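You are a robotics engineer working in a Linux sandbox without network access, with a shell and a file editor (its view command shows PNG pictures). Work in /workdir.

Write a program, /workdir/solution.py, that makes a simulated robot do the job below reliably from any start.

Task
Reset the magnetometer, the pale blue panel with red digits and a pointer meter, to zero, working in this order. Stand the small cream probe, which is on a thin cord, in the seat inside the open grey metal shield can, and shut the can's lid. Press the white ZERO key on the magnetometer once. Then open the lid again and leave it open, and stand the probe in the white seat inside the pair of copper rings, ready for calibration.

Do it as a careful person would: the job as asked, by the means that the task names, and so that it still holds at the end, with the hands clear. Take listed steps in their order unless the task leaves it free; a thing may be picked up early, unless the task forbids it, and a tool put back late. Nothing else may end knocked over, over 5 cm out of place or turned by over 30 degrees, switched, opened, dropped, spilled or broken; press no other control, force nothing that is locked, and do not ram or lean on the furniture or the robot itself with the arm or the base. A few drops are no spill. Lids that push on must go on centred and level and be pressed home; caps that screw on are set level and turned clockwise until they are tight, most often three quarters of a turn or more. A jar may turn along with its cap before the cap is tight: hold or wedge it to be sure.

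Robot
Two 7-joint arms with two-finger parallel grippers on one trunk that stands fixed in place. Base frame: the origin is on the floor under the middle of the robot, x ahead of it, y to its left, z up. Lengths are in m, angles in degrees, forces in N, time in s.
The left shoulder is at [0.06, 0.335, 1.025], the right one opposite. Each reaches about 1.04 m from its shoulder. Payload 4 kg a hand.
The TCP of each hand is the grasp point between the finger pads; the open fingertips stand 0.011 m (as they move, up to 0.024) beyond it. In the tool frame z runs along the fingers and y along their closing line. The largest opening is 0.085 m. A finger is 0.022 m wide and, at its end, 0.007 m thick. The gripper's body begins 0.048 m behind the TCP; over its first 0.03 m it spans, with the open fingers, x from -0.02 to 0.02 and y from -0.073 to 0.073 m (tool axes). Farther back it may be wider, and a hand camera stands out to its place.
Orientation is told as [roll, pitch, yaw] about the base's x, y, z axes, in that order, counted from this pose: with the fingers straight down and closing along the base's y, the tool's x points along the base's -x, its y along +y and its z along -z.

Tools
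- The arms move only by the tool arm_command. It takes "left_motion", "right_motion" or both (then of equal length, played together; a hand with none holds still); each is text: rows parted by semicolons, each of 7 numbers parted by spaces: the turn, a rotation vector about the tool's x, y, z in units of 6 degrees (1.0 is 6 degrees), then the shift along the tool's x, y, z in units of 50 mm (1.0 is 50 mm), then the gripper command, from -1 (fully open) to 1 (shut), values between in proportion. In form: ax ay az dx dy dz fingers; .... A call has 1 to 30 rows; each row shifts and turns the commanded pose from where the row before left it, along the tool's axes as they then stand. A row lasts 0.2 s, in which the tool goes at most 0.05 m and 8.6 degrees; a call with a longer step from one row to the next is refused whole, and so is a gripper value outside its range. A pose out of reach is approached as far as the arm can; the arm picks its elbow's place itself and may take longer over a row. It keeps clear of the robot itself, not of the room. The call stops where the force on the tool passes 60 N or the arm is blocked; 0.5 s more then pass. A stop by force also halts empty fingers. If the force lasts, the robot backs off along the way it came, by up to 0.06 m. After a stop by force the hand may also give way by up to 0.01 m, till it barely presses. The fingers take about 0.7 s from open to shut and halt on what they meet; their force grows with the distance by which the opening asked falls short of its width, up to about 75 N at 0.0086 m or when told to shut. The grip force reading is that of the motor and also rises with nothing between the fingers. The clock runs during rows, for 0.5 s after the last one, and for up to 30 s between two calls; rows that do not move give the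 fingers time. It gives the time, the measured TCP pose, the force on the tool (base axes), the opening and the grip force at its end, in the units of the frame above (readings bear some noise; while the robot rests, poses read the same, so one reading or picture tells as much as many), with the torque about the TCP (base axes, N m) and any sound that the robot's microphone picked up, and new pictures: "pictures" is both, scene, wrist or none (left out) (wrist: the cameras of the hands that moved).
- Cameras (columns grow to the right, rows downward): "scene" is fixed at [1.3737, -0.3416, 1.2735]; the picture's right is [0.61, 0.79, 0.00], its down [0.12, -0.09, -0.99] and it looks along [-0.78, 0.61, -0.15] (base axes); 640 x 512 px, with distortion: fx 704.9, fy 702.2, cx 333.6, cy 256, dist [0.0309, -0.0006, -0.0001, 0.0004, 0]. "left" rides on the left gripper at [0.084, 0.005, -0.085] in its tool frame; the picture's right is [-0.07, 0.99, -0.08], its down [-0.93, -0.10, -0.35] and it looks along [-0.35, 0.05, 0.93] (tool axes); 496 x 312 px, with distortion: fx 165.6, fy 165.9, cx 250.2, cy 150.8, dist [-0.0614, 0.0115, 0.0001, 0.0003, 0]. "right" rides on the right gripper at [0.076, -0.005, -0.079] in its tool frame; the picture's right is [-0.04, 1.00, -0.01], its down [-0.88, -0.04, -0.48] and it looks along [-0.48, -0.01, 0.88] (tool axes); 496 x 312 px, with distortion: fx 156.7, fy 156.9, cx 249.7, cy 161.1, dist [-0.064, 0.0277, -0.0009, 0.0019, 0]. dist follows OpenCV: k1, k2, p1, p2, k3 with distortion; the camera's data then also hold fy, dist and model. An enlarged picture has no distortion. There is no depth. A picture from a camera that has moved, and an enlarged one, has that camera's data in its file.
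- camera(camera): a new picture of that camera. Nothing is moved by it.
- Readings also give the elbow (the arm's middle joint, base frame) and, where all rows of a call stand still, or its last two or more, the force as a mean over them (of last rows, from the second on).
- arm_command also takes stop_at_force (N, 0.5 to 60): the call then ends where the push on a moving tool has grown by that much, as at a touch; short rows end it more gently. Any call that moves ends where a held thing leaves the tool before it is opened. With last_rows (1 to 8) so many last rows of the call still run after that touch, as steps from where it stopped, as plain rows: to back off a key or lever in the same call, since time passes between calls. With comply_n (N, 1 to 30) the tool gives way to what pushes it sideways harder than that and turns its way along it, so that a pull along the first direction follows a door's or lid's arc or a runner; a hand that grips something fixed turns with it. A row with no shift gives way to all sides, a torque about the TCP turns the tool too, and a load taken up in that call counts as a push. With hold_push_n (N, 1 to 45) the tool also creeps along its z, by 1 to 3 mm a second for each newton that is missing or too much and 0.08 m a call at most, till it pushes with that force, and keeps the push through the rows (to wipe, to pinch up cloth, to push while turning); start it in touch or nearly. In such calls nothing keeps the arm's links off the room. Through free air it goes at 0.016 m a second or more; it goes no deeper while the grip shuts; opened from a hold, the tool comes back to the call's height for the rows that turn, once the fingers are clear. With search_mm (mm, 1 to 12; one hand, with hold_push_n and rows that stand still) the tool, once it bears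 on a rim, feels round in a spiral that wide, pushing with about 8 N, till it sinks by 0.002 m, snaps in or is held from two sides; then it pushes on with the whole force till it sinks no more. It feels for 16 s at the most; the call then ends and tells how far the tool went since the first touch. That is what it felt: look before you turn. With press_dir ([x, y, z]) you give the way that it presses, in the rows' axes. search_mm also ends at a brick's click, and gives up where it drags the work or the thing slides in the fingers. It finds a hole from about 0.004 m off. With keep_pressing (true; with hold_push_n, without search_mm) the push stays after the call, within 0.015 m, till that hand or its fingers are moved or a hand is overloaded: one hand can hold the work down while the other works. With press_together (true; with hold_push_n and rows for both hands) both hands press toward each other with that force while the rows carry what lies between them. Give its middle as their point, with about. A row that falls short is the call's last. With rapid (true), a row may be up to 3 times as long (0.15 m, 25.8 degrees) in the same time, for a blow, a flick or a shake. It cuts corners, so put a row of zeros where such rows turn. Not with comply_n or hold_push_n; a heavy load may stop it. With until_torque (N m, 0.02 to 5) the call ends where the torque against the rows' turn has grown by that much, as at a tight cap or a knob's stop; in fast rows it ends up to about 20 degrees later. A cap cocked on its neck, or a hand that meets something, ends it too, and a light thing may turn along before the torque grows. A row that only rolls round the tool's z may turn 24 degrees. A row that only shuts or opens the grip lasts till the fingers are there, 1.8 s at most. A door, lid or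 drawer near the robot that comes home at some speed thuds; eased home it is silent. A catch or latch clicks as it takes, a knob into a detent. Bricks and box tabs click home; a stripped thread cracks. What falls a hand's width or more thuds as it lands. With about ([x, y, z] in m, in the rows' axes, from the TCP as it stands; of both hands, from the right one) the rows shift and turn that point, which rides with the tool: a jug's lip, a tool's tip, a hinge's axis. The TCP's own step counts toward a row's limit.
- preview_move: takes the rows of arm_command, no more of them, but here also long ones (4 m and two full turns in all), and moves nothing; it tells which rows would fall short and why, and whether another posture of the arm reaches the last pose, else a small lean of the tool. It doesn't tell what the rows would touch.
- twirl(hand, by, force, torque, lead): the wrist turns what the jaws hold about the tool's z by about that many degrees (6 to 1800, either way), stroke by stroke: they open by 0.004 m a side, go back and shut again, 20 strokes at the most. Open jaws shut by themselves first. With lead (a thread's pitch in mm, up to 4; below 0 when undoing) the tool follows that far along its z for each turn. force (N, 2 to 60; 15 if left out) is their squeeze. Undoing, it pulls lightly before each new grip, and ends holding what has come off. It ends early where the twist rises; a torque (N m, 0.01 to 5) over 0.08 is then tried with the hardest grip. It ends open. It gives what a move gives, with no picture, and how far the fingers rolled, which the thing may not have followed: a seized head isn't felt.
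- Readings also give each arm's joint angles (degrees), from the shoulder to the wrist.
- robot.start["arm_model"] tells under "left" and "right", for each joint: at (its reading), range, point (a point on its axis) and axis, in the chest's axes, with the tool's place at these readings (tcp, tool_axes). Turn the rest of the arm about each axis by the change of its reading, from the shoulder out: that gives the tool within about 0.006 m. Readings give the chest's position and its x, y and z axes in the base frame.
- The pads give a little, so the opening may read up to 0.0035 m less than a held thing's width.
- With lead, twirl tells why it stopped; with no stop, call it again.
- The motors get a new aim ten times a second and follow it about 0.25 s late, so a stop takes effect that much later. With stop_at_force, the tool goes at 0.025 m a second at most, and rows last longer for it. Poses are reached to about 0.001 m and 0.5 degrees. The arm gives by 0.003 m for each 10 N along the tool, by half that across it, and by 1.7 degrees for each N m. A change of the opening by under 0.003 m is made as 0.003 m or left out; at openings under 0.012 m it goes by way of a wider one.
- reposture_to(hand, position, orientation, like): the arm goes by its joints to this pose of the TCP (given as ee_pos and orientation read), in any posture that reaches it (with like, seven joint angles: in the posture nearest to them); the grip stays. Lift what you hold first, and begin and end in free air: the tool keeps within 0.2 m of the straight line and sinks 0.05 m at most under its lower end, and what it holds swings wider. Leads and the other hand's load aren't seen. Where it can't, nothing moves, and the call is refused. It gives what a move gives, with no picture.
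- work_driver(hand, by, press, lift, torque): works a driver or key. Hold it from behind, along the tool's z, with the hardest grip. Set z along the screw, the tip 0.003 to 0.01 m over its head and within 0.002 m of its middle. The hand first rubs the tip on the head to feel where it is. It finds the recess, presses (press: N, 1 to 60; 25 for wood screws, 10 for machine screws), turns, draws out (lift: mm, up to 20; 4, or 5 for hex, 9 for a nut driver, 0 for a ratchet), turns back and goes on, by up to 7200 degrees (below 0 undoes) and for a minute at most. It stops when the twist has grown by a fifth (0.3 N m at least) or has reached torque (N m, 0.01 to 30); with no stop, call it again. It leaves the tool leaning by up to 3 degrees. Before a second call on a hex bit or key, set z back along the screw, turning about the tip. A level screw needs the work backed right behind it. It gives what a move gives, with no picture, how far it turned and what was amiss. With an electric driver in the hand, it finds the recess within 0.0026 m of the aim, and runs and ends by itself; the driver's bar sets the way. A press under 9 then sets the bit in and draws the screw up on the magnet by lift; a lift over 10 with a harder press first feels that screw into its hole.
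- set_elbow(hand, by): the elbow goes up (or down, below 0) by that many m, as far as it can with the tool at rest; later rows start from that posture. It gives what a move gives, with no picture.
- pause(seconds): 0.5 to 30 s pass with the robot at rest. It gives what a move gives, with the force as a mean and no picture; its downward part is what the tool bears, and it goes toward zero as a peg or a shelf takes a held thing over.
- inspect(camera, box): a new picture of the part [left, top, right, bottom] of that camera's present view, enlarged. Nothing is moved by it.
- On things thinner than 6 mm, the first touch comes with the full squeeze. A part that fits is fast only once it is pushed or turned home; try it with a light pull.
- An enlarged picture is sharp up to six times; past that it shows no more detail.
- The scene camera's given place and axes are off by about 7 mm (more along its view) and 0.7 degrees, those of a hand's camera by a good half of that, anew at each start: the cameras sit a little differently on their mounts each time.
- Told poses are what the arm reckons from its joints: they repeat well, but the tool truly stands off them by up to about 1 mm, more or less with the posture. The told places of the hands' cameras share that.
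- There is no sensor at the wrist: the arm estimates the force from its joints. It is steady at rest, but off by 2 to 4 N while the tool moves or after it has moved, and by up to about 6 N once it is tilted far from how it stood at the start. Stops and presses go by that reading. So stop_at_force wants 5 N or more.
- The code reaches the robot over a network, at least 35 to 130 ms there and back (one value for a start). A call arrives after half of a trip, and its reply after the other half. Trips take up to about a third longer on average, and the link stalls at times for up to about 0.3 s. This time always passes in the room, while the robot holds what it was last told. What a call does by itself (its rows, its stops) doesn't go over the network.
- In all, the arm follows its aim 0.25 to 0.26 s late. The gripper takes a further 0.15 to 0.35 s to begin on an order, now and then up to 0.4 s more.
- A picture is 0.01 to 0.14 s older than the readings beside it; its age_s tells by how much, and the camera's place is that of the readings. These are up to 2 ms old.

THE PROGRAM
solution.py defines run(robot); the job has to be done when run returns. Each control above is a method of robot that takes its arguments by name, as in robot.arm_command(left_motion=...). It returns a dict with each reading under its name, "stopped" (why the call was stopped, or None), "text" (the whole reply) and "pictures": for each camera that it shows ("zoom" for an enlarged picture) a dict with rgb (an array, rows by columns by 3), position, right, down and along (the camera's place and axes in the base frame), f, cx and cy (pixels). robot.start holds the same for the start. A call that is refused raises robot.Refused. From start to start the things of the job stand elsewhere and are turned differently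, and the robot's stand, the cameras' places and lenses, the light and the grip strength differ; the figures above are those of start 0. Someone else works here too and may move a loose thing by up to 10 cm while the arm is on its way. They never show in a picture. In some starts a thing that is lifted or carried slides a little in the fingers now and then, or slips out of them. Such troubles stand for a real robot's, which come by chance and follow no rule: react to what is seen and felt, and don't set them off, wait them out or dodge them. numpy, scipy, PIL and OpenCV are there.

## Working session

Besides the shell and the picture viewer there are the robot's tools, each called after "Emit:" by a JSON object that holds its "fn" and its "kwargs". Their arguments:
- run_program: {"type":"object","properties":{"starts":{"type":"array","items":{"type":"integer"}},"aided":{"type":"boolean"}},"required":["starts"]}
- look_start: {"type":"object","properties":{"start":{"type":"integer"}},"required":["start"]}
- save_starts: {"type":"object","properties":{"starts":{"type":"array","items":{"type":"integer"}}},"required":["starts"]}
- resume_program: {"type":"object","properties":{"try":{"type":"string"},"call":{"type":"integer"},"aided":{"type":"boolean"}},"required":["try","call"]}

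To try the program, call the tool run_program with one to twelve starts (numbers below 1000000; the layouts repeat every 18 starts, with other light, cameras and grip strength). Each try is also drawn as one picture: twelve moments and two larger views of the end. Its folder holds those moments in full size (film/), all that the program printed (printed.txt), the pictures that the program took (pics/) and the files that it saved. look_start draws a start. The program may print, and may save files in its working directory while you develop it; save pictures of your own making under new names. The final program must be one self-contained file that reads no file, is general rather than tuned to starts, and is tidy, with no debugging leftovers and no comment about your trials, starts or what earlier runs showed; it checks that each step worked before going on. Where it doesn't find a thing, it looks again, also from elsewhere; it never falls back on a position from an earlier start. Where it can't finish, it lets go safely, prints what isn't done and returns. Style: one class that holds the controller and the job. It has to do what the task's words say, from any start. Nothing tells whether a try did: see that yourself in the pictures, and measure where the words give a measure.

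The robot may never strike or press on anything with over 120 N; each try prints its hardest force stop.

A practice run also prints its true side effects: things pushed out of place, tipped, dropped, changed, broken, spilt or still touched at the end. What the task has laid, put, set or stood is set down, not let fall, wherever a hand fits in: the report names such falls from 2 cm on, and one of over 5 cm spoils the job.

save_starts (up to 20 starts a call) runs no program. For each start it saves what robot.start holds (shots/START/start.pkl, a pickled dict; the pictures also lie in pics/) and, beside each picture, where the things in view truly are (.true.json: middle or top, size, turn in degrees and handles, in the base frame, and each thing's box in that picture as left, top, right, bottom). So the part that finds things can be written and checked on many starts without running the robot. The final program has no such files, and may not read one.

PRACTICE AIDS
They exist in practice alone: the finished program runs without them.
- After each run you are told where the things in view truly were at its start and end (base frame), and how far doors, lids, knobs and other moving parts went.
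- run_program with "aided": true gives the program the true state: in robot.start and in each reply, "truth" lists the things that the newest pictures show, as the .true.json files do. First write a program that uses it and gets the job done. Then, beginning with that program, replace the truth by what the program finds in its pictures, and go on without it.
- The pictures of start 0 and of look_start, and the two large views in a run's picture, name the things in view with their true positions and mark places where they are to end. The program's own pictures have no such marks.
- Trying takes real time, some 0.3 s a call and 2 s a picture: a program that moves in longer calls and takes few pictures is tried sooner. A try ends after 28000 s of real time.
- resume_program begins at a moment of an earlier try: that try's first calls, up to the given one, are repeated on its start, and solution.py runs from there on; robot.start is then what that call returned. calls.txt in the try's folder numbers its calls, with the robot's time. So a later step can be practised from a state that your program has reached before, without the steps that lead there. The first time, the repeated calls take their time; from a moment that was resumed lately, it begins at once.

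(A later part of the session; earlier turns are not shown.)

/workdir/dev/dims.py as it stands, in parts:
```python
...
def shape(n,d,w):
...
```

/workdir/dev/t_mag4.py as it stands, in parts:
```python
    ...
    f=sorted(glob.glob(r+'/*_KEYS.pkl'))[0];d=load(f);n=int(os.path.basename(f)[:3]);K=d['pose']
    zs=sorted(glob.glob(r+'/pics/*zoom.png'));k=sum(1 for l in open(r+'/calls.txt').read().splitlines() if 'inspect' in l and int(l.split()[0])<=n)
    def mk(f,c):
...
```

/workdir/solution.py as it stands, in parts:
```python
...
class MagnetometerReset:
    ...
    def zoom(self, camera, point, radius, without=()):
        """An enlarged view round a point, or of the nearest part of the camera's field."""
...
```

Emit:
{"fn": "run_program", "kwargs": {"starts": [2001,2003,2004,2005,2007,2008,2009,2011,2012,2015]}}

```text
start 2001: the program ran to its end; ended at 298 s after 188 calls; force stops 0; side effects: none; picture: runs/039_start2001/film.png
truly, at the start (base frame, m): fluxgate probe middle [0.751, -0.324, 0.906], turned -96.0 degrees; shield can lid middle [0.796, -0.111, 1.003], turned to 111.3 degrees (shut 0.0, open 115.0); magnetometer zero key middle [0.913, -0.084, 0.973], slid to -0.0 (shut 0.0, open 0.002); calibration coil seat top [0.689, 0.154, 0.928], turned -96.0 degrees
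truly, at the end (base frame, m): fluxgate probe middle [0.689, 0.152, 0.973], turned -97.0 degrees; shield can seat top [0.693, -0.107, 0.903], turned -96.0 degrees; shield can lid middle [0.792, -0.11, 1.007], turned to 106.0 degrees (shut 0.0, open 115.0); magnetometer zero key middle [0.913, -0.084, 0.973], slid to -0.0 (shut 0.0, open 0.002); calibration coil seat top [0.689, 0.154, 0.928], turned -96.0 degrees; lead castle lid middle [0.623, -0.583, 0.964], turned to -0.0 degrees (shut 0.0, open 105.0); alloy absorber middle [0.505, -0.878, 0.899], turned -135.0 degrees
truly, parts that move: shield can lid turns from 0 (shut) to 115 (open) degrees: 111.3 at the start, 0 to 111.7 on the way, 106 at the end; magnetometer zero key slides from 0 (shut) to 2 (open) mm: -0 at the start, -0 to -0 on the way, -0 at the end; lead castle lid turns from 0 (shut) to 105 (open) degrees: -0 at the start, -0 to -0 on the way, -0 at the end; radiation counter count key slides from 0 (shut) to 2 (open) mm: -0 at the start, -0 to -0 on the way, -0 at the end; radiation counter volts dial turns from -75 (shut) to 75 (open) degrees: -75 at the start, -75 to -75 on the way, -75 at the end; magnetometer scale key slides from 0 (shut) to 2 (open) mm: -0 at the start, -0 to -0 on the way, -0 at the end; magnetometer coil dial turns from -75 (shut) to 75 (open) degrees: -75 at the start, -75 to -75 on the way, -75 at the end; magnetometer power switch turns from -7 (shut) to 7 (open) degrees: 7 at the start, 7 to 7 on the way, 7 at the end

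start 2003: the program ran to its end; ended at 325 s after 211 calls; force stops 0; side effects: none; picture: runs/039_start2003/film.png
truly, at the start (base frame, m): fluxgate probe middle [0.804, -0.231, 0.899], turned -91.0 degrees; shield can lid middle [0.826, -0.014, 1.001], turned to 106.2 degrees (shut 0.0, open 115.0); magnetometer zero key middle [0.944, 0.022, 0.966], slid to -0.0 (shut 0.0, open 0.002); calibration coil seat top [0.699, 0.24, 0.921], turned -91.0 degrees
truly, at the end (base frame, m): fluxgate probe middle [0.699, 0.239, 0.966], turned -97.0 degrees; shield can seat top [0.727, -0.021, 0.896], turned -91.0 degrees; shield can lid middle [0.826, -0.014, 1.001], turned to 106.2 degrees (shut 0.0, open 115.0); magnetometer zero key middle [0.944, 0.022, 0.966], slid to -0.0 (shut 0.0, open 0.002); calibration coil seat top [0.699, 0.24, 0.921], turned -91.0 degrees; lead absorber middle [0.591, -0.72, 0.892], turned 126.0 degrees; alloy absorber middle [0.623, -0.697, 0.892], turned 126.0 degrees; absorber stand middle [0.607, -0.708, 0.86], turned 126.0 degrees
truly, parts that move: shield can lid turns from 0 (shut) to 115 (open) degrees: 106.2 at the start, -0 to 107.3 on the way, 106.2 at the end; magnetometer zero key slides from 0 (shut) to 2 (open) mm: -0 at the start, -0 to -0 on the way, -0 at the end; lead castle lid turns from 0 (shut) to 105 (open) degrees: -0 at the start, -0 to -0 on the way, -0 at the end; radiation counter count key slides from 0 (shut) to 2 (open) mm: -0 at the start, -0 to -0 on the way, -0 at the end; radiation counter volts dial turns from -75 (shut) to 75 (open) degrees: -75 at the start, -75 to -75 on the way, -75 at the end; magnetometer scale key slides from 0 (shut) to 2 (open) mm: -0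 at the start, -0 to -0 on the way, -0 at the end; magnetometer coil dial turns from -75 (shut) to 75 (open) degrees: -75 at the start, -75 to -75 on the way, -75 at the end; magnetometer power switch turns from -7 (shut) to 7 (open) degrees: 7 at the start, 7 to 7 on the way, 7 at the end

start 2004: the program ran to its end; ended at 291 s after 189 calls; force stops 0; side effects: none; picture: runs/039_start2004/film.png
truly, at the start (base frame, m): fluxgate probe middle [0.815, -0.2, 0.903], turned -87.0 degrees; shield can lid middle [0.829, 0.018, 0.997], turned to 115.0 degrees (shut 0.0, open 115.0); magnetometer zero key middle [0.938, 0.062, 0.97], slid to -0.0 (shut 0.0, open 0.002); calibration coil seat top [0.68, 0.264, 0.925], turned -87.0 degrees
truly, at the end (base frame, m): fluxgate probe middle [0.68, 0.262, 0.97], turned -89.0 degrees; shield can seat top [0.724, 0.006, 0.9], turned -87.0 degrees; shield can lid middle [0.824, 0.018, 1.004], turned to 106.9 degrees (shut 0.0, open 115.0); magnetometer zero key middle [0.938, 0.062, 0.97], slid to -0.0 (shut 0.0, open 0.002); calibration coil seat top [0.68, 0.264, 0.925], turned -87.0 degrees
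truly, parts that move: shield can lid turns from 0 (shut) to 115 (open) degrees: 115 at the start, -0 to 115 on the way, 106.9 at the end; magnetometer zero key slides from 0 (shut) to 2 (open) mm: -0 at the start, -0 to -0 on the way, -0 at the end; lead castle lid turns from 0 (shut) to 105 (open) degrees: -0 at the start, -0 to -0 on the way, -0 at the end; radiation counter count key slides from 0 (shut) to 2 (open) mm: -0 at the start, -0 to -0 on the way, -0 at the end; radiation counter volts dial turns from -75 (shut) to 75 (open) degrees: -75 at the start, -75 to -75 on the way, -75 at the end; magnetometer scale key slides from 0 (shut) to 2 (open) mm: -0 at the start, -0 to -0 on the way, -0 at the end; magnetometer coil dial turns from -75 (shut) to 75 (open) degrees: -75 at the start, -75 to -75 on the way, -75 at the end; radiation counter power switch turns from -7 (shut) to 7 (open) degrees: -7 at the start, -7 to -7 on the way, -7 at the end

start 2005: the program ran to its end; ended at 276 s after 187 calls; force stops 0; side effects: none; picture: runs/039_start2005/film.png
truly, at the start (base frame, m): fluxgate probe middle [0.75, -0.341, 0.901], turned -94.0 degrees; shield can lid middle [0.786, -0.125, 0.998], turned to 111.0 degrees (shut 0.0, open 115.0); magnetometer zero key middle [0.902, -0.095, 0.968], slid to -0.0 (shut 0.0, open 0.002); calibration coil seat top [0.669, 0.135, 0.923], turned -94.0 degrees
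truly, at the end (base frame, m): fluxgate probe middle [0.67, 0.134, 0.968], turned -96.0 degrees; shield can seat top [0.683, -0.126, 0.898], turned -94.0 degrees; shield can lid middle [0.783, -0.125, 1.002], turned to 106.6 degrees (shut 0.0, open 115.0); magnetometer zero key middle [0.902, -0.095, 0.968], slid to -0.0 (shut 0.0, open 0.002); calibration coil seat top [0.669, 0.135, 0.923], turned -94.0 degrees; lead castle lid middle [0.632, -0.604, 0.959], turned to -0.0 degrees (shut 0.0, open 105.0); alloy absorber middle [0.554, -0.76, 0.894], turned 144.0 degrees; lead absorber middle [0.531, -0.792, 0.894], turned 144.0 degrees; absorber stand middle [0.542, -0.776, 0.862], turned 144.0 degrees
truly, parts that move: shield can lid turns from 0 (shut) to 115 (open) degrees: 111 at the start, 0 to 111.5 on the way, 106.6 at the end; magnetometer zero key slides from 0 (shut) to 2 (open) mm: -0 at the start, -0 to -0 on the way, -0 at the end; lead castle lid turns from 0 (shut) to 105 (open) degrees: -0 at the start, -0 to -0 on the way, -0 at the end; radiation counter count key slides from 0 (shut) to 2 (open) mm: -0 at the start, -0 to -0 on the way, -0 at the end; radiation counter volts dial turns from -75 (shut) to 75 (open) degrees: -75 at the start, -75 to -75 on the way, -75 at the end; magnetometer scale key slides from 0 (shut) to 2 (open) mm: -0 at the start, -0 to -0 on the way, -0 at the end; magnetometer coil dial turns from -75 (shut) to 75 (open) degrees: -75 at the start, -75 to -75 on the way, -75 at the end; radiation counter power switch turns from -7 (shut) to 7 (open) degrees: -7 at the start, -7 to -7 on the way, -7 at the end

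start 2007: the program ran to its end; ended at 340 s after 211 calls; force stops 0; side effects: none; picture: runs/039_start2007/film.png
truly, at the start (base frame, m): fluxgate probe middle [0.833, -0.23, 0.912], turned -87.0 degrees; shield can lid middle [0.849, -0.012, 1.006], turned to 115.0 degrees (shut 0.0, open 115.0); magnetometer zero key middle [0.959, 0.031, 0.979], slid to -0.0 (shut 0.0, open 0.002); calibration coil seat top [0.702, 0.235, 0.934], turned -87.0 degrees
truly, at the end (base frame, m): fluxgate probe middle [0.702, 0.233, 0.979], turned -90.0 degrees; shield can lid middle [0.844, -0.012, 1.012], turned to 107.3 degrees (shut 0.0, open 115.0); magnetometer zero key middle [0.959, 0.031, 0.979], slid to -0.0 (shut 0.0, open 0.002); calibration coil seat top [0.702, 0.235, 0.934], turned -87.0 degrees
truly, parts that move: shield can lid turns from 0 (shut) to 115 (open) degrees: 115 at the start, -0 to 115 on the way, 107.3 at the end; magnetometer zero key slides from 0 (shut) to 2 (open) mm: -0 at the start, -0 to -0 on the way, -0 at the end; lead castle lid turns from 0 (shut) to 105 (open) degrees: -0 at the start, -0 to -0 on the way, -0 at the end; radiation counter count key slides from 0 (shut) to 2 (open) mm: -0 at the start, -0 to -0 on the way, -0 at the end; radiation counter volts dial turns from -75 (shut) to 75 (open) degrees: -75 at the start, -75 to -75 on the way, -75 at the end; magnetometer scale key slides from 0 (shut) to 2 (open) mm: -0 at the start, -0 to -0 on the way, -0 at the end; magnetometer coil dial turns from -75 (shut) to 75 (open) degrees: -75 at the start, -75 to -75 on the way, -75 at the end; magnetometer power switch turns from -7 (shut) to 7 (open) degrees: 7 at the start, 7 to 7 on the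 way, 7 at the end

start 2008: the program ran to its end; ended at 300 s after 193 calls; force stops 0; side effects: none; picture: runs/039_start2008/film.png
truly, at the start (base frame, m): fluxgate probe middle [0.813, -0.159, 0.903], turned -83.0 degrees; shield can lid middle [0.808, 0.059, 1.003], turned to 107.8 degrees (shut 0.0, open 115.0); magnetometer zero key middle [0.918, 0.111, 0.97], slid to -0.0 (shut 0.0, open 0.002); calibration coil seat top [0.648, 0.295, 0.925], turned -83.0 degrees
truly, at the end (base frame, m): fluxgate probe middle [0.647, 0.294, 0.97], turned -85.0 degrees; shield can seat top [0.708, 0.04, 0.9], turned -83.0 degrees; shield can lid middle [0.808, 0.06, 1.003], turned to 108.2 degrees (shut 0.0, open 115.0); magnetometer zero key middle [0.918, 0.111, 0.97], slid to -0.0 (shut 0.0, open 0.002); calibration coil seat top [0.648, 0.295, 0.925], turned -83.0 degrees
truly, parts that move: shield can lid turns from 0 (shut) to 115 (open) degrees: 107.8 at the start, -0 to 108.2 on the way, 108.2 at the end; magnetometer zero key slides from 0 (shut) to 2 (open) mm: -0 at the start, -0 to -0 on the way, -0 at the end; lead castle lid turns from 0 (shut) to 105 (open) degrees: -0 at the start, -0 to -0 on the way, -0 at the end; radiation counter count key slides from 0 (shut) to 2 (open) mm: -0 at the start, -0 to -0 on the way, -0 at the end; radiation counter volts dial turns from -75 (shut) to 75 (open) degrees: -75 at the start, -75 to -75 on the way, -75 at the end; magnetometer scale key slides from 0 (shut) to 2 (open) mm: -0 at the start, -0 to -0 on the way, -0 at the end; magnetometer coil dial turns from -75 (shut) to 75 (open) degrees: -75 at the start, -75 to -75 on the way, -75 at the end; radiation counter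 power switch turns from -7 (shut) to 7 (open) degrees: -7 at the start, -7 to -7 on the way, -7 at the end

start 2009: the program ran to its end; ended at 329 s after 210 calls; force stops 0; side effects: none; picture: runs/039_start2009/film.png
truly, at the start (base frame, m): fluxgate probe middle [0.79, -0.24, 0.909], turned -87.0 degrees; shield can lid middle [0.798, -0.022, 1.01], turned to 106.8 degrees (shut 0.0, open 115.0); magnetometer zero key middle [0.912, 0.022, 0.976], slid to -0.0 (shut 0.0, open 0.002); calibration coil seat top [0.653, 0.222, 0.931], turned -87.0 degrees
truly, at the end (base frame, m): fluxgate probe middle [0.652, 0.22, 0.976], turned -87.0 degrees; shield can seat top [0.698, -0.035, 0.906], turned -87.0 degrees; shield can lid middle [0.798, -0.022, 1.009], turned to 108.1 degrees (shut 0.0, open 115.0); magnetometer zero key middle [0.912, 0.022, 0.976], slid to -0.0 (shut 0.0, open 0.002); calibration coil seat top [0.653, 0.222, 0.931], turned -87.0 degrees; alloy absorber middle [0.624, -0.704, 0.902], turned 178.0 degrees; lead absorber middle [0.623, -0.743, 0.902], turned 178.0 degrees; lead castle lid middle [0.705, -0.516, 0.968], turned to -0.0 degrees (shut 0.0, open 105.0)
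truly, parts that move: shield can lid turns from 0 (shut) to 115 (open) degrees: 106.8 at the start, -0 to 108.1 on the way, 108.1 at the end; magnetometer zero key slides from 0 (shut) to 2 (open) mm: -0 at the start, -0 to -0 on the way, -0 at the end; lead castle lid turns from 0 (shut) to 105 (open) degrees: -0 at the start, -0 to -0 on the way, -0 at the end; radiation counter count key slides from 0 (shut) to 2 (open) mm: -0 at the start, -0 to -0 on the way, -0 at the end; radiation counter volts dial turns from -75 (shut) to 75 (open) degrees: -75 at the start, -75 to -75 on the way, -75 at the end; magnetometer scale key slides from 0 (shut) to 2 (open) mm: -0 at the start, -0 to -0 on the way, -0 at the end; magnetometer coil dial turns from -75 (shut) to 75 (open) degrees: -75 at the start, -75 to -75 on the way, -75 at the end; radiation counter power switch turns from -7 (shut) to 7 (open) degrees: -7 at the start, -7 to -7 on the way, -7 at the end

start 2011: the program ran to its end; ended at 367 s after 257 calls; force stops 0; side effects: none; picture: runs/039_start2011/film.png
truly, at the start (base frame, m): fluxgate probe middle [0.715, 0.412, 0.912], turned -43.0 degrees; shield can seat top [0.507, 0.496, 0.909], turned -43.0 degrees; shield can lid middle [0.573, 0.579, 1.006], turned to 115.0 degrees (shut 0.0, open 115.0); magnetometer zero key middle [0.621, 0.686, 0.979], slid to -0.0 (shut 0.0, open 0.002); calibration coil seat top [0.295, 0.65, 0.934], turned -43.0 degrees; radiation counter volts dial middle [0.571, 0.721, 1.2], turned to -75.0 degrees (shut -75.0, open 75.0); radiation counter count key middle [0.665, 0.645, 1.19], slid to -0.0 (shut 0.0, open 0.002); radiation counter power switch middle [0.494, 0.799, 1.19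], turned to -7.0 degrees (shut -7.0, open 7.0)
truly, at the end (base frame, m): fluxgate probe middle [0.297, 0.649, 0.979], turned -44.0 degrees; shield can seat top [0.507, 0.496, 0.909], turned -43.0 degrees; shield can lid middle [0.569, 0.574, 1.014], turned to 106.2 degrees (shut 0.0, open 115.0); magnetometer zero key middle [0.621, 0.686, 0.979], slid to -0.0 (shut 0.0, open 0.002); calibration coil seat top [0.295, 0.65, 0.934], turned -43.0 degrees; probe cord middle [0.503, 0.533, 0.998]; radiation counter count key middle [0.665, 0.645, 1.19], slid to -0.0 (shut 0.0, open 0.002); radiation counter volts dial middle [0.571, 0.721, 1.2], turned to -75.0 degrees (shut -75.0, open 75.0); magnetometer scale key middle [0.665, 0.645, 0.979], slid to -0.0 (shut 0.0, open 0.002)
truly, parts that move: shield can lid turns from 0 (shut) to 115 (open) degrees: 115 at the start, -0 to 115 on the way, 106.2 at the end; magnetometer zero key slides from 0 (shut) to 2 (open) mm: -0 at the start, -0 to -0 on the way, -0 at the end; radiation counter volts dial turns from -75 (shut) to 75 (open) degrees: -75 at the start, -75 to -75 on the way, -75 at the end; radiation counter count key slides from 0 (shut) to 2 (open) mm: -0 at the start, -0 to -0 on the way, -0 at the end; radiation counter power switch turns from -7 (shut) to 7 (open) degrees: -7 at the start, -7 to -7 on the way, -7 at the end; magnetometer scale key slides from 0 (shut) to 2 (open) mm: -0 at the start, -0 to -0 on the way, -0 at the end; magnetometer coil dial turns from -75 (shut) to 75 (open) degrees: -75 at the start, -75 to -75 on the way, -75 at the end; magnetometer power switch turns from -7 (shut) to 7 (open) degrees: 7 at the start, 7 to 7 on the way, 7 at the end
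Trouble: the probe slipped
Trouble: the probe slipped

start 2012: the program ran to its end; ended at 288 s after 197 calls; force stops 0; side effects: none; picture: runs/039_start2012/film.png
truly, at the start (base frame, m): fluxgate probe middle [0.733, 0.338, 0.912], turned -48.0 degrees; shield can seat top [0.534, 0.441, 0.909], turned -48.0 degrees; shield can lid middle [0.602, 0.512, 1.014], turned to 105.3 degrees (shut 0.0, open 115.0); magnetometer zero key middle [0.665, 0.619, 0.979], slid to -0.0 (shut 0.0, open 0.002); calibration coil seat top [0.338, 0.614, 0.934], turned -48.0 degrees; radiation counter volts dial middle [0.619, 0.658, 1.2], turned to -75.0 degrees (shut -75.0, open 75.0); radiation counter count key middle [0.705, 0.575, 1.19], slid to -0.0 (shut 0.0, open 0.002); radiation counter power switch middle [0.55, 0.744, 1.19], turned to -7.0 degrees (shut -7.0, open 7.0); magnetometer coil dial middle [0.599, 0.681, 0.989], turned to -75.0 degrees (shut -75.0, open 75.0); magnetometer scale key middle [0.705, 0.575, 0.979], slid to -0.0 (shut 0.0, open 0.002)
truly, at the end (base frame, m): fluxgate probe middle [0.34, 0.613, 0.979], turned -50.0 degrees; shield can seat top [0.534, 0.441, 0.909], turned -48.0 degrees; shield can lid middle [0.603, 0.513, 1.013], turned to 107.0 degrees (shut 0.0, open 115.0); magnetometer zero key middle [0.665, 0.619, 0.979], slid to -0.0 (shut 0.0, open 0.002); calibration coil seat top [0.338, 0.614, 0.934], turned -48.0 degrees; probe cord middle [0.533, 0.478, 0.997]; radiation counter count key middle [0.705, 0.575, 1.19], slid to -0.0 (shut 0.0, open 0.002); radiation counter volts dial middle [0.619, 0.658, 1.2], turned to -75.0 degrees (shut -75.0, open 75.0); magnetometer scale key middle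 [0.705, 0.575, 0.979], slid to -0.0 (shut 0.0, open 0.002); radiation counter power switch middle [0.55, 0.744, 1.19], turned to -7.0 degrees (shut -7.0, open 7.0); magnetometer coil dial middle [0.599, 0.681, 0.989], turned to -75.0 degrees (shut -75.0, open 75.0)
truly, parts that move: shield can lid turns from 0 (shut) to 115 (open) degrees: 105.3 at the start, -0 to 107.5 on the way, 107 at the end; magnetometer zero key slides from 0 (shut) to 2 (open) mm: -0 at the start, -0 to -0 on the way, -0 at the end; radiation counter volts dial turns from -75 (shut) to 75 (open) degrees: -75 at the start, -75 to -75 on the way, -75 at the end; radiation counter count key slides from 0 (shut) to 2 (open) mm: -0 at the start, -0 to -0 on the way, -0 at the end; radiation counter power switch turns from -7 (shut) to 7 (open) degrees: -7 at the start, -7 to -7 on the way, -7 at the end; magnetometer coil dial turns from -75 (shut) to 75 (open) degrees: -75 at the start, -75 to -75 on the way, -75 at the end; magnetometer scale key slides from 0 (shut) to 2 (open) mm: -0 at the start, -0 to -0 on the way, -0 at the end; magnetometer power switch turns from -7 (shut) to 7 (open) degrees: 7 at the start, 7 to 7 on the way, 7 at the end

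start 2015: the program ran to its end; ended at 282 s after 184 calls; force stops 0; side effects: none; picture: runs/039_start2015/film.png
truly, at the start (base frame, m): fluxgate probe middle [0.44, -0.699, 0.909], turned -132.0 degrees; shield can seat top [0.522, -0.489, 0.906], turned -132.0 degrees; shield can lid middle [0.599, -0.549, 1.013], turned to 103.2 degrees (shut 0.0, open 115.0); magnetometer zero key middle [0.713, -0.602, 0.976], slid to -0.0 (shut 0.0, open 0.002); calibration coil seat top [0.674, -0.276, 0.931], turned -132.0 degrees; radiation counter count key middle [0.673, -0.646, 1.187], slid to -0.0 (shut 0.0, open 0.002); radiation counter volts dial middle [0.747, -0.552, 1.197], turned to -75.0 degrees (shut -75.0, open 75.0)
truly, at the end (base frame, m): fluxgate probe middle [0.674, -0.276, 0.976], turned -133.0 degrees; shield can seat top [0.522, -0.489, 0.906], turned -132.0 degrees; shield can lid middle [0.602, -0.552, 1.008], turned to 108.6 degrees (shut 0.0, open 115.0); magnetometer zero key middle [0.713, -0.602, 0.976], slid to -0.0 (shut 0.0, open 0.002); calibration coil seat top [0.674, -0.276, 0.931], turned -132.0 degrees; probe cord middle [0.559, -0.485, 0.993]; radiation counter volts dial middle [0.747, -0.552, 1.197], turned to -75.0 degrees (shut -75.0, open 75.0); radiation counter count key middle [0.673, -0.646, 1.187], slid to -0.0 (shut 0.0, open 0.002); radiation counter power switch middle [0.825, -0.474, 1.187], turned to -7.0 degrees (shut -7.0, open 7.0); magnetometer coil dial middle [0.768, -0.529, 0.986], turned to -75.0 degrees (shut -75.0, open 75.0); magnetometer scale key middle [0.673, -0.646, 0.976], slid to -0.0 (shut 0.0, open 0.002)
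truly, parts that move: shield can lid turns from 0 (shut) to 115 (open) degrees: 103.2 at the start, -0 to 109 on the way, 108.6 at the end; magnetometer zero key slides from 0 (shut) to 2 (open) mm: -0 at the start, -0 to -0 on the way, -0 at the end; radiation counter count key slides from 0 (shut) to 2 (open) mm: -0 at the start, -0 to -0 on the way, -0 at the end; radiation counter volts dial turns from -75 (shut) to 75 (open) degrees: -75 at the start, -75 to -75 on the way, -75 at the end; radiation counter power switch turns from -7 (shut) to 7 (open) degrees: -7 at the start, -7 to -7 on the way, -7 at the end; magnetometer coil dial turns from -75 (shut) to 75 (open) degrees: -75 at the start, -75 to -75 on the way, -75 at the end; magnetometer scale key slides from 0 (shut) to 2 (open) mm: -0 at the start, -0 to -0 on the way, -0 at the end; magnetometer power switch turns from -7 (shut) to 7 (open) degrees: 7 at the start, 7 to 7 on the way, 7 at the end
```

```bash
cd /workdir && python3 - <<'P'
import glob,cv2,numpy as np
tiles=[]
for d in sorted(glob.glob('runs/039_*')):
    hits=[]
    for f in sorted(glob.glob(d+'/pics/*zoom.png')):
        im=cv2.imread(f);b,g,r=im.astype(int).transpose(2,0,1)
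        h=im.shape[0];red=((r-g>90)&(r-b>90)&(abs(g-b)<45))
        if red[h*2//5:h*3//5].mean()>0.04 and (im.max(2)<60)[h*2//5:h*3//5].mean()>0.15: hits.append(f)
    def t(f):
        im=cv2.imread(f);h=im.shape[0];im=cv2.resize(im[h//4:h*3//4],(200,100),interpolation=cv2.INTER_AREA)
        cv2.putText(im,d[-4:]+' #'+f.split('/')[-1][:3],(2,12),0,.42,(0,255,255),1);return im
    n=[int(f.split('/')[-1][:3]) for f in hits];near=[f for f,k in zip(hits,n) if k>n[-1]-25]
    tiles.append(np.hstack([t(near[0]),t(near[-1]),np.full((100,8,3),255,np.uint8)]))
cv2.imwrite('dev/displays_039.png',np.vstack([np.hstack(tiles[i:i+2]) for i in range(0,10,2)]))
P
cmp solution.py runs/039_start2015/solution.py && echo "solution.py is the file that was tried"; cat runs/039_*/printed.txt
```

```text
solution.py is the file that was tried
Trouble: the probe slipped
Trouble: the probe slipped
```

View /workdir/dev/displays_039.png

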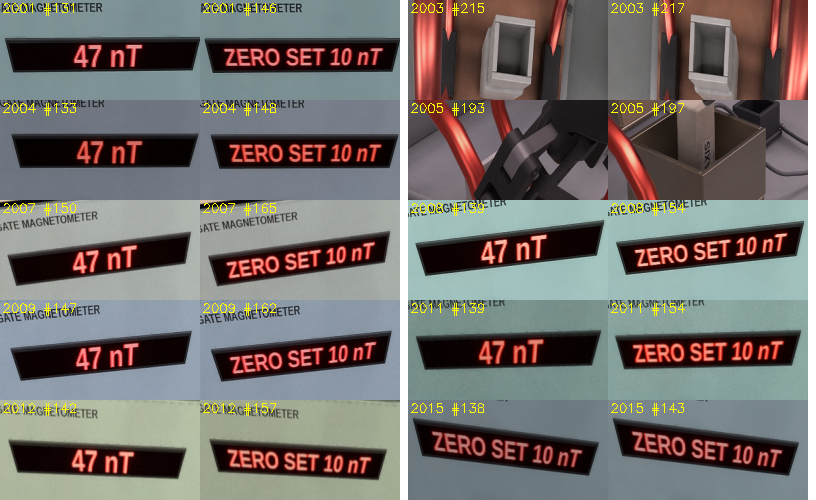

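View /workdir/runs/039_start2011/film.png

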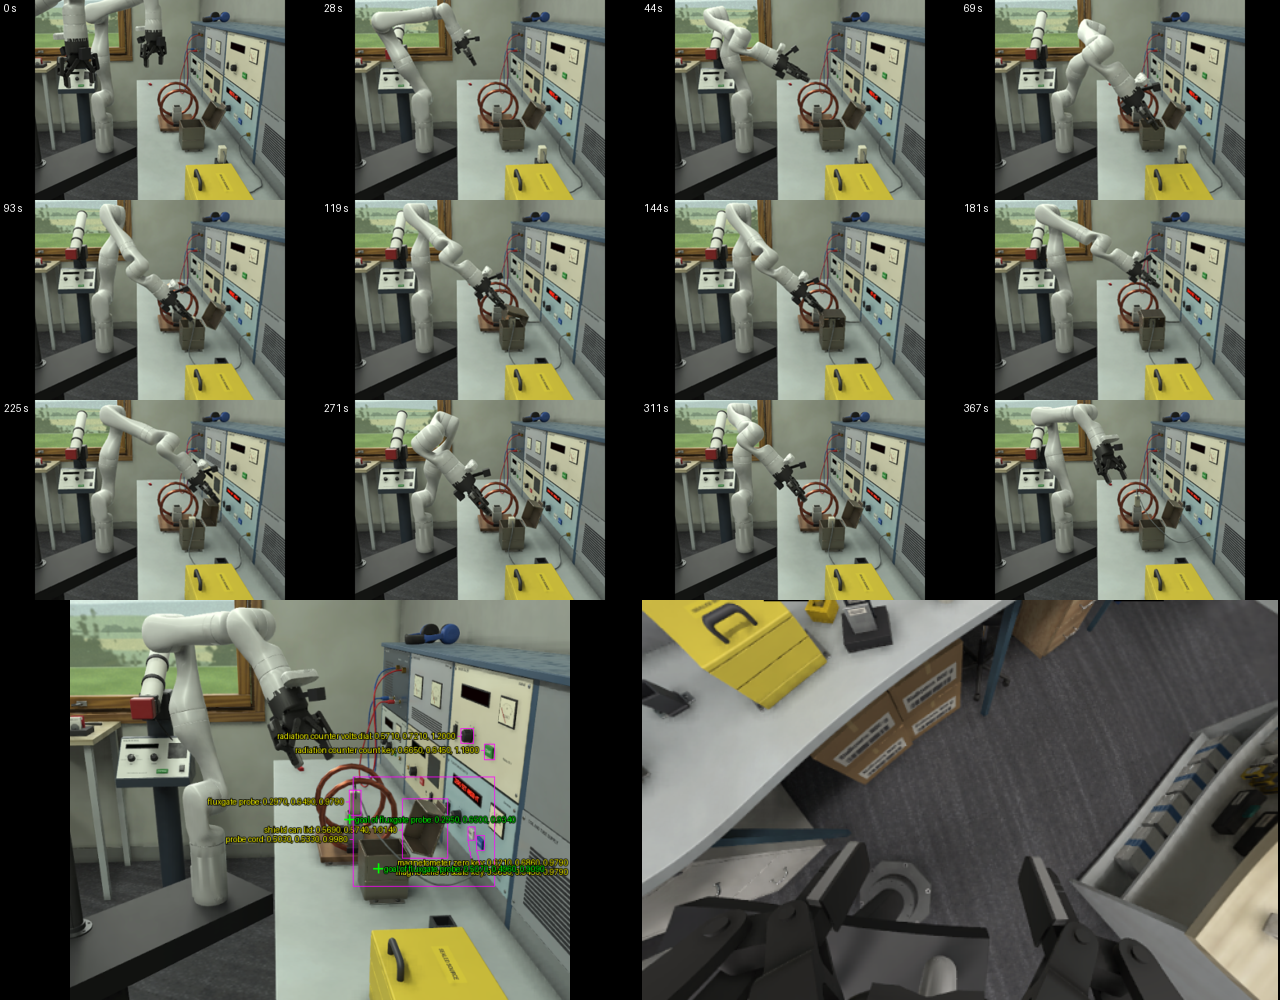

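```bash
cd /workdir && python3 - <<'P'
import glob,cv2,numpy as np
rows=[]
for s in (2003,2005):
    d=f'runs/039_start{s}';calls=[l.split()[-1] for l in open(d+'/calls.txt') if l[0].isdigit()]
    pics=sorted(glob.glob(d+'/pics/*zoom.png'));p=[i for i,c in enumerate(calls) if c=='pause']
    a=calls[:p[0]].count('inspect')-2;b=calls[:p[-1]].count('inspect')
    def t(f):
        im=cv2.imread(f);h=im.shape[0];im=cv2.resize(im[h//4:h*3//4],(240,120),interpolation=cv2.INTER_AREA)
        cv2.putText(im,str(s),(2,12),0,.42,(0,255,255),1);return im
    rows.append(np.hstack([t(pics[a]),t(pics[b])]))
cv2.imwrite('dev/displays_039b.png',np.vstack(rows))
P
rm -rf __pycache__; grep -n '^class \|^import\|^from' solution.py
```

```text
6:import functools
7:import itertools
8:from collections import Counter, namedtuple
9:from contextlib import suppress
11:import cv2
12:import numpy as np
13:from scipy import ndimage, optimize
14:from scipy.sparse import csgraph
15:from scipy.spatial.transform import Rotation
718:class MagnetometerReset:
```

View /workdir/dev/displays_039b.png

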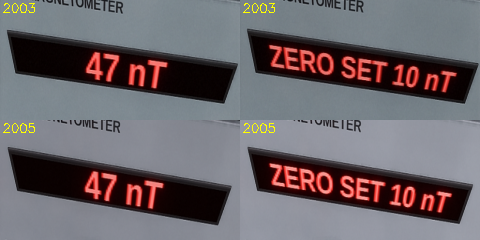

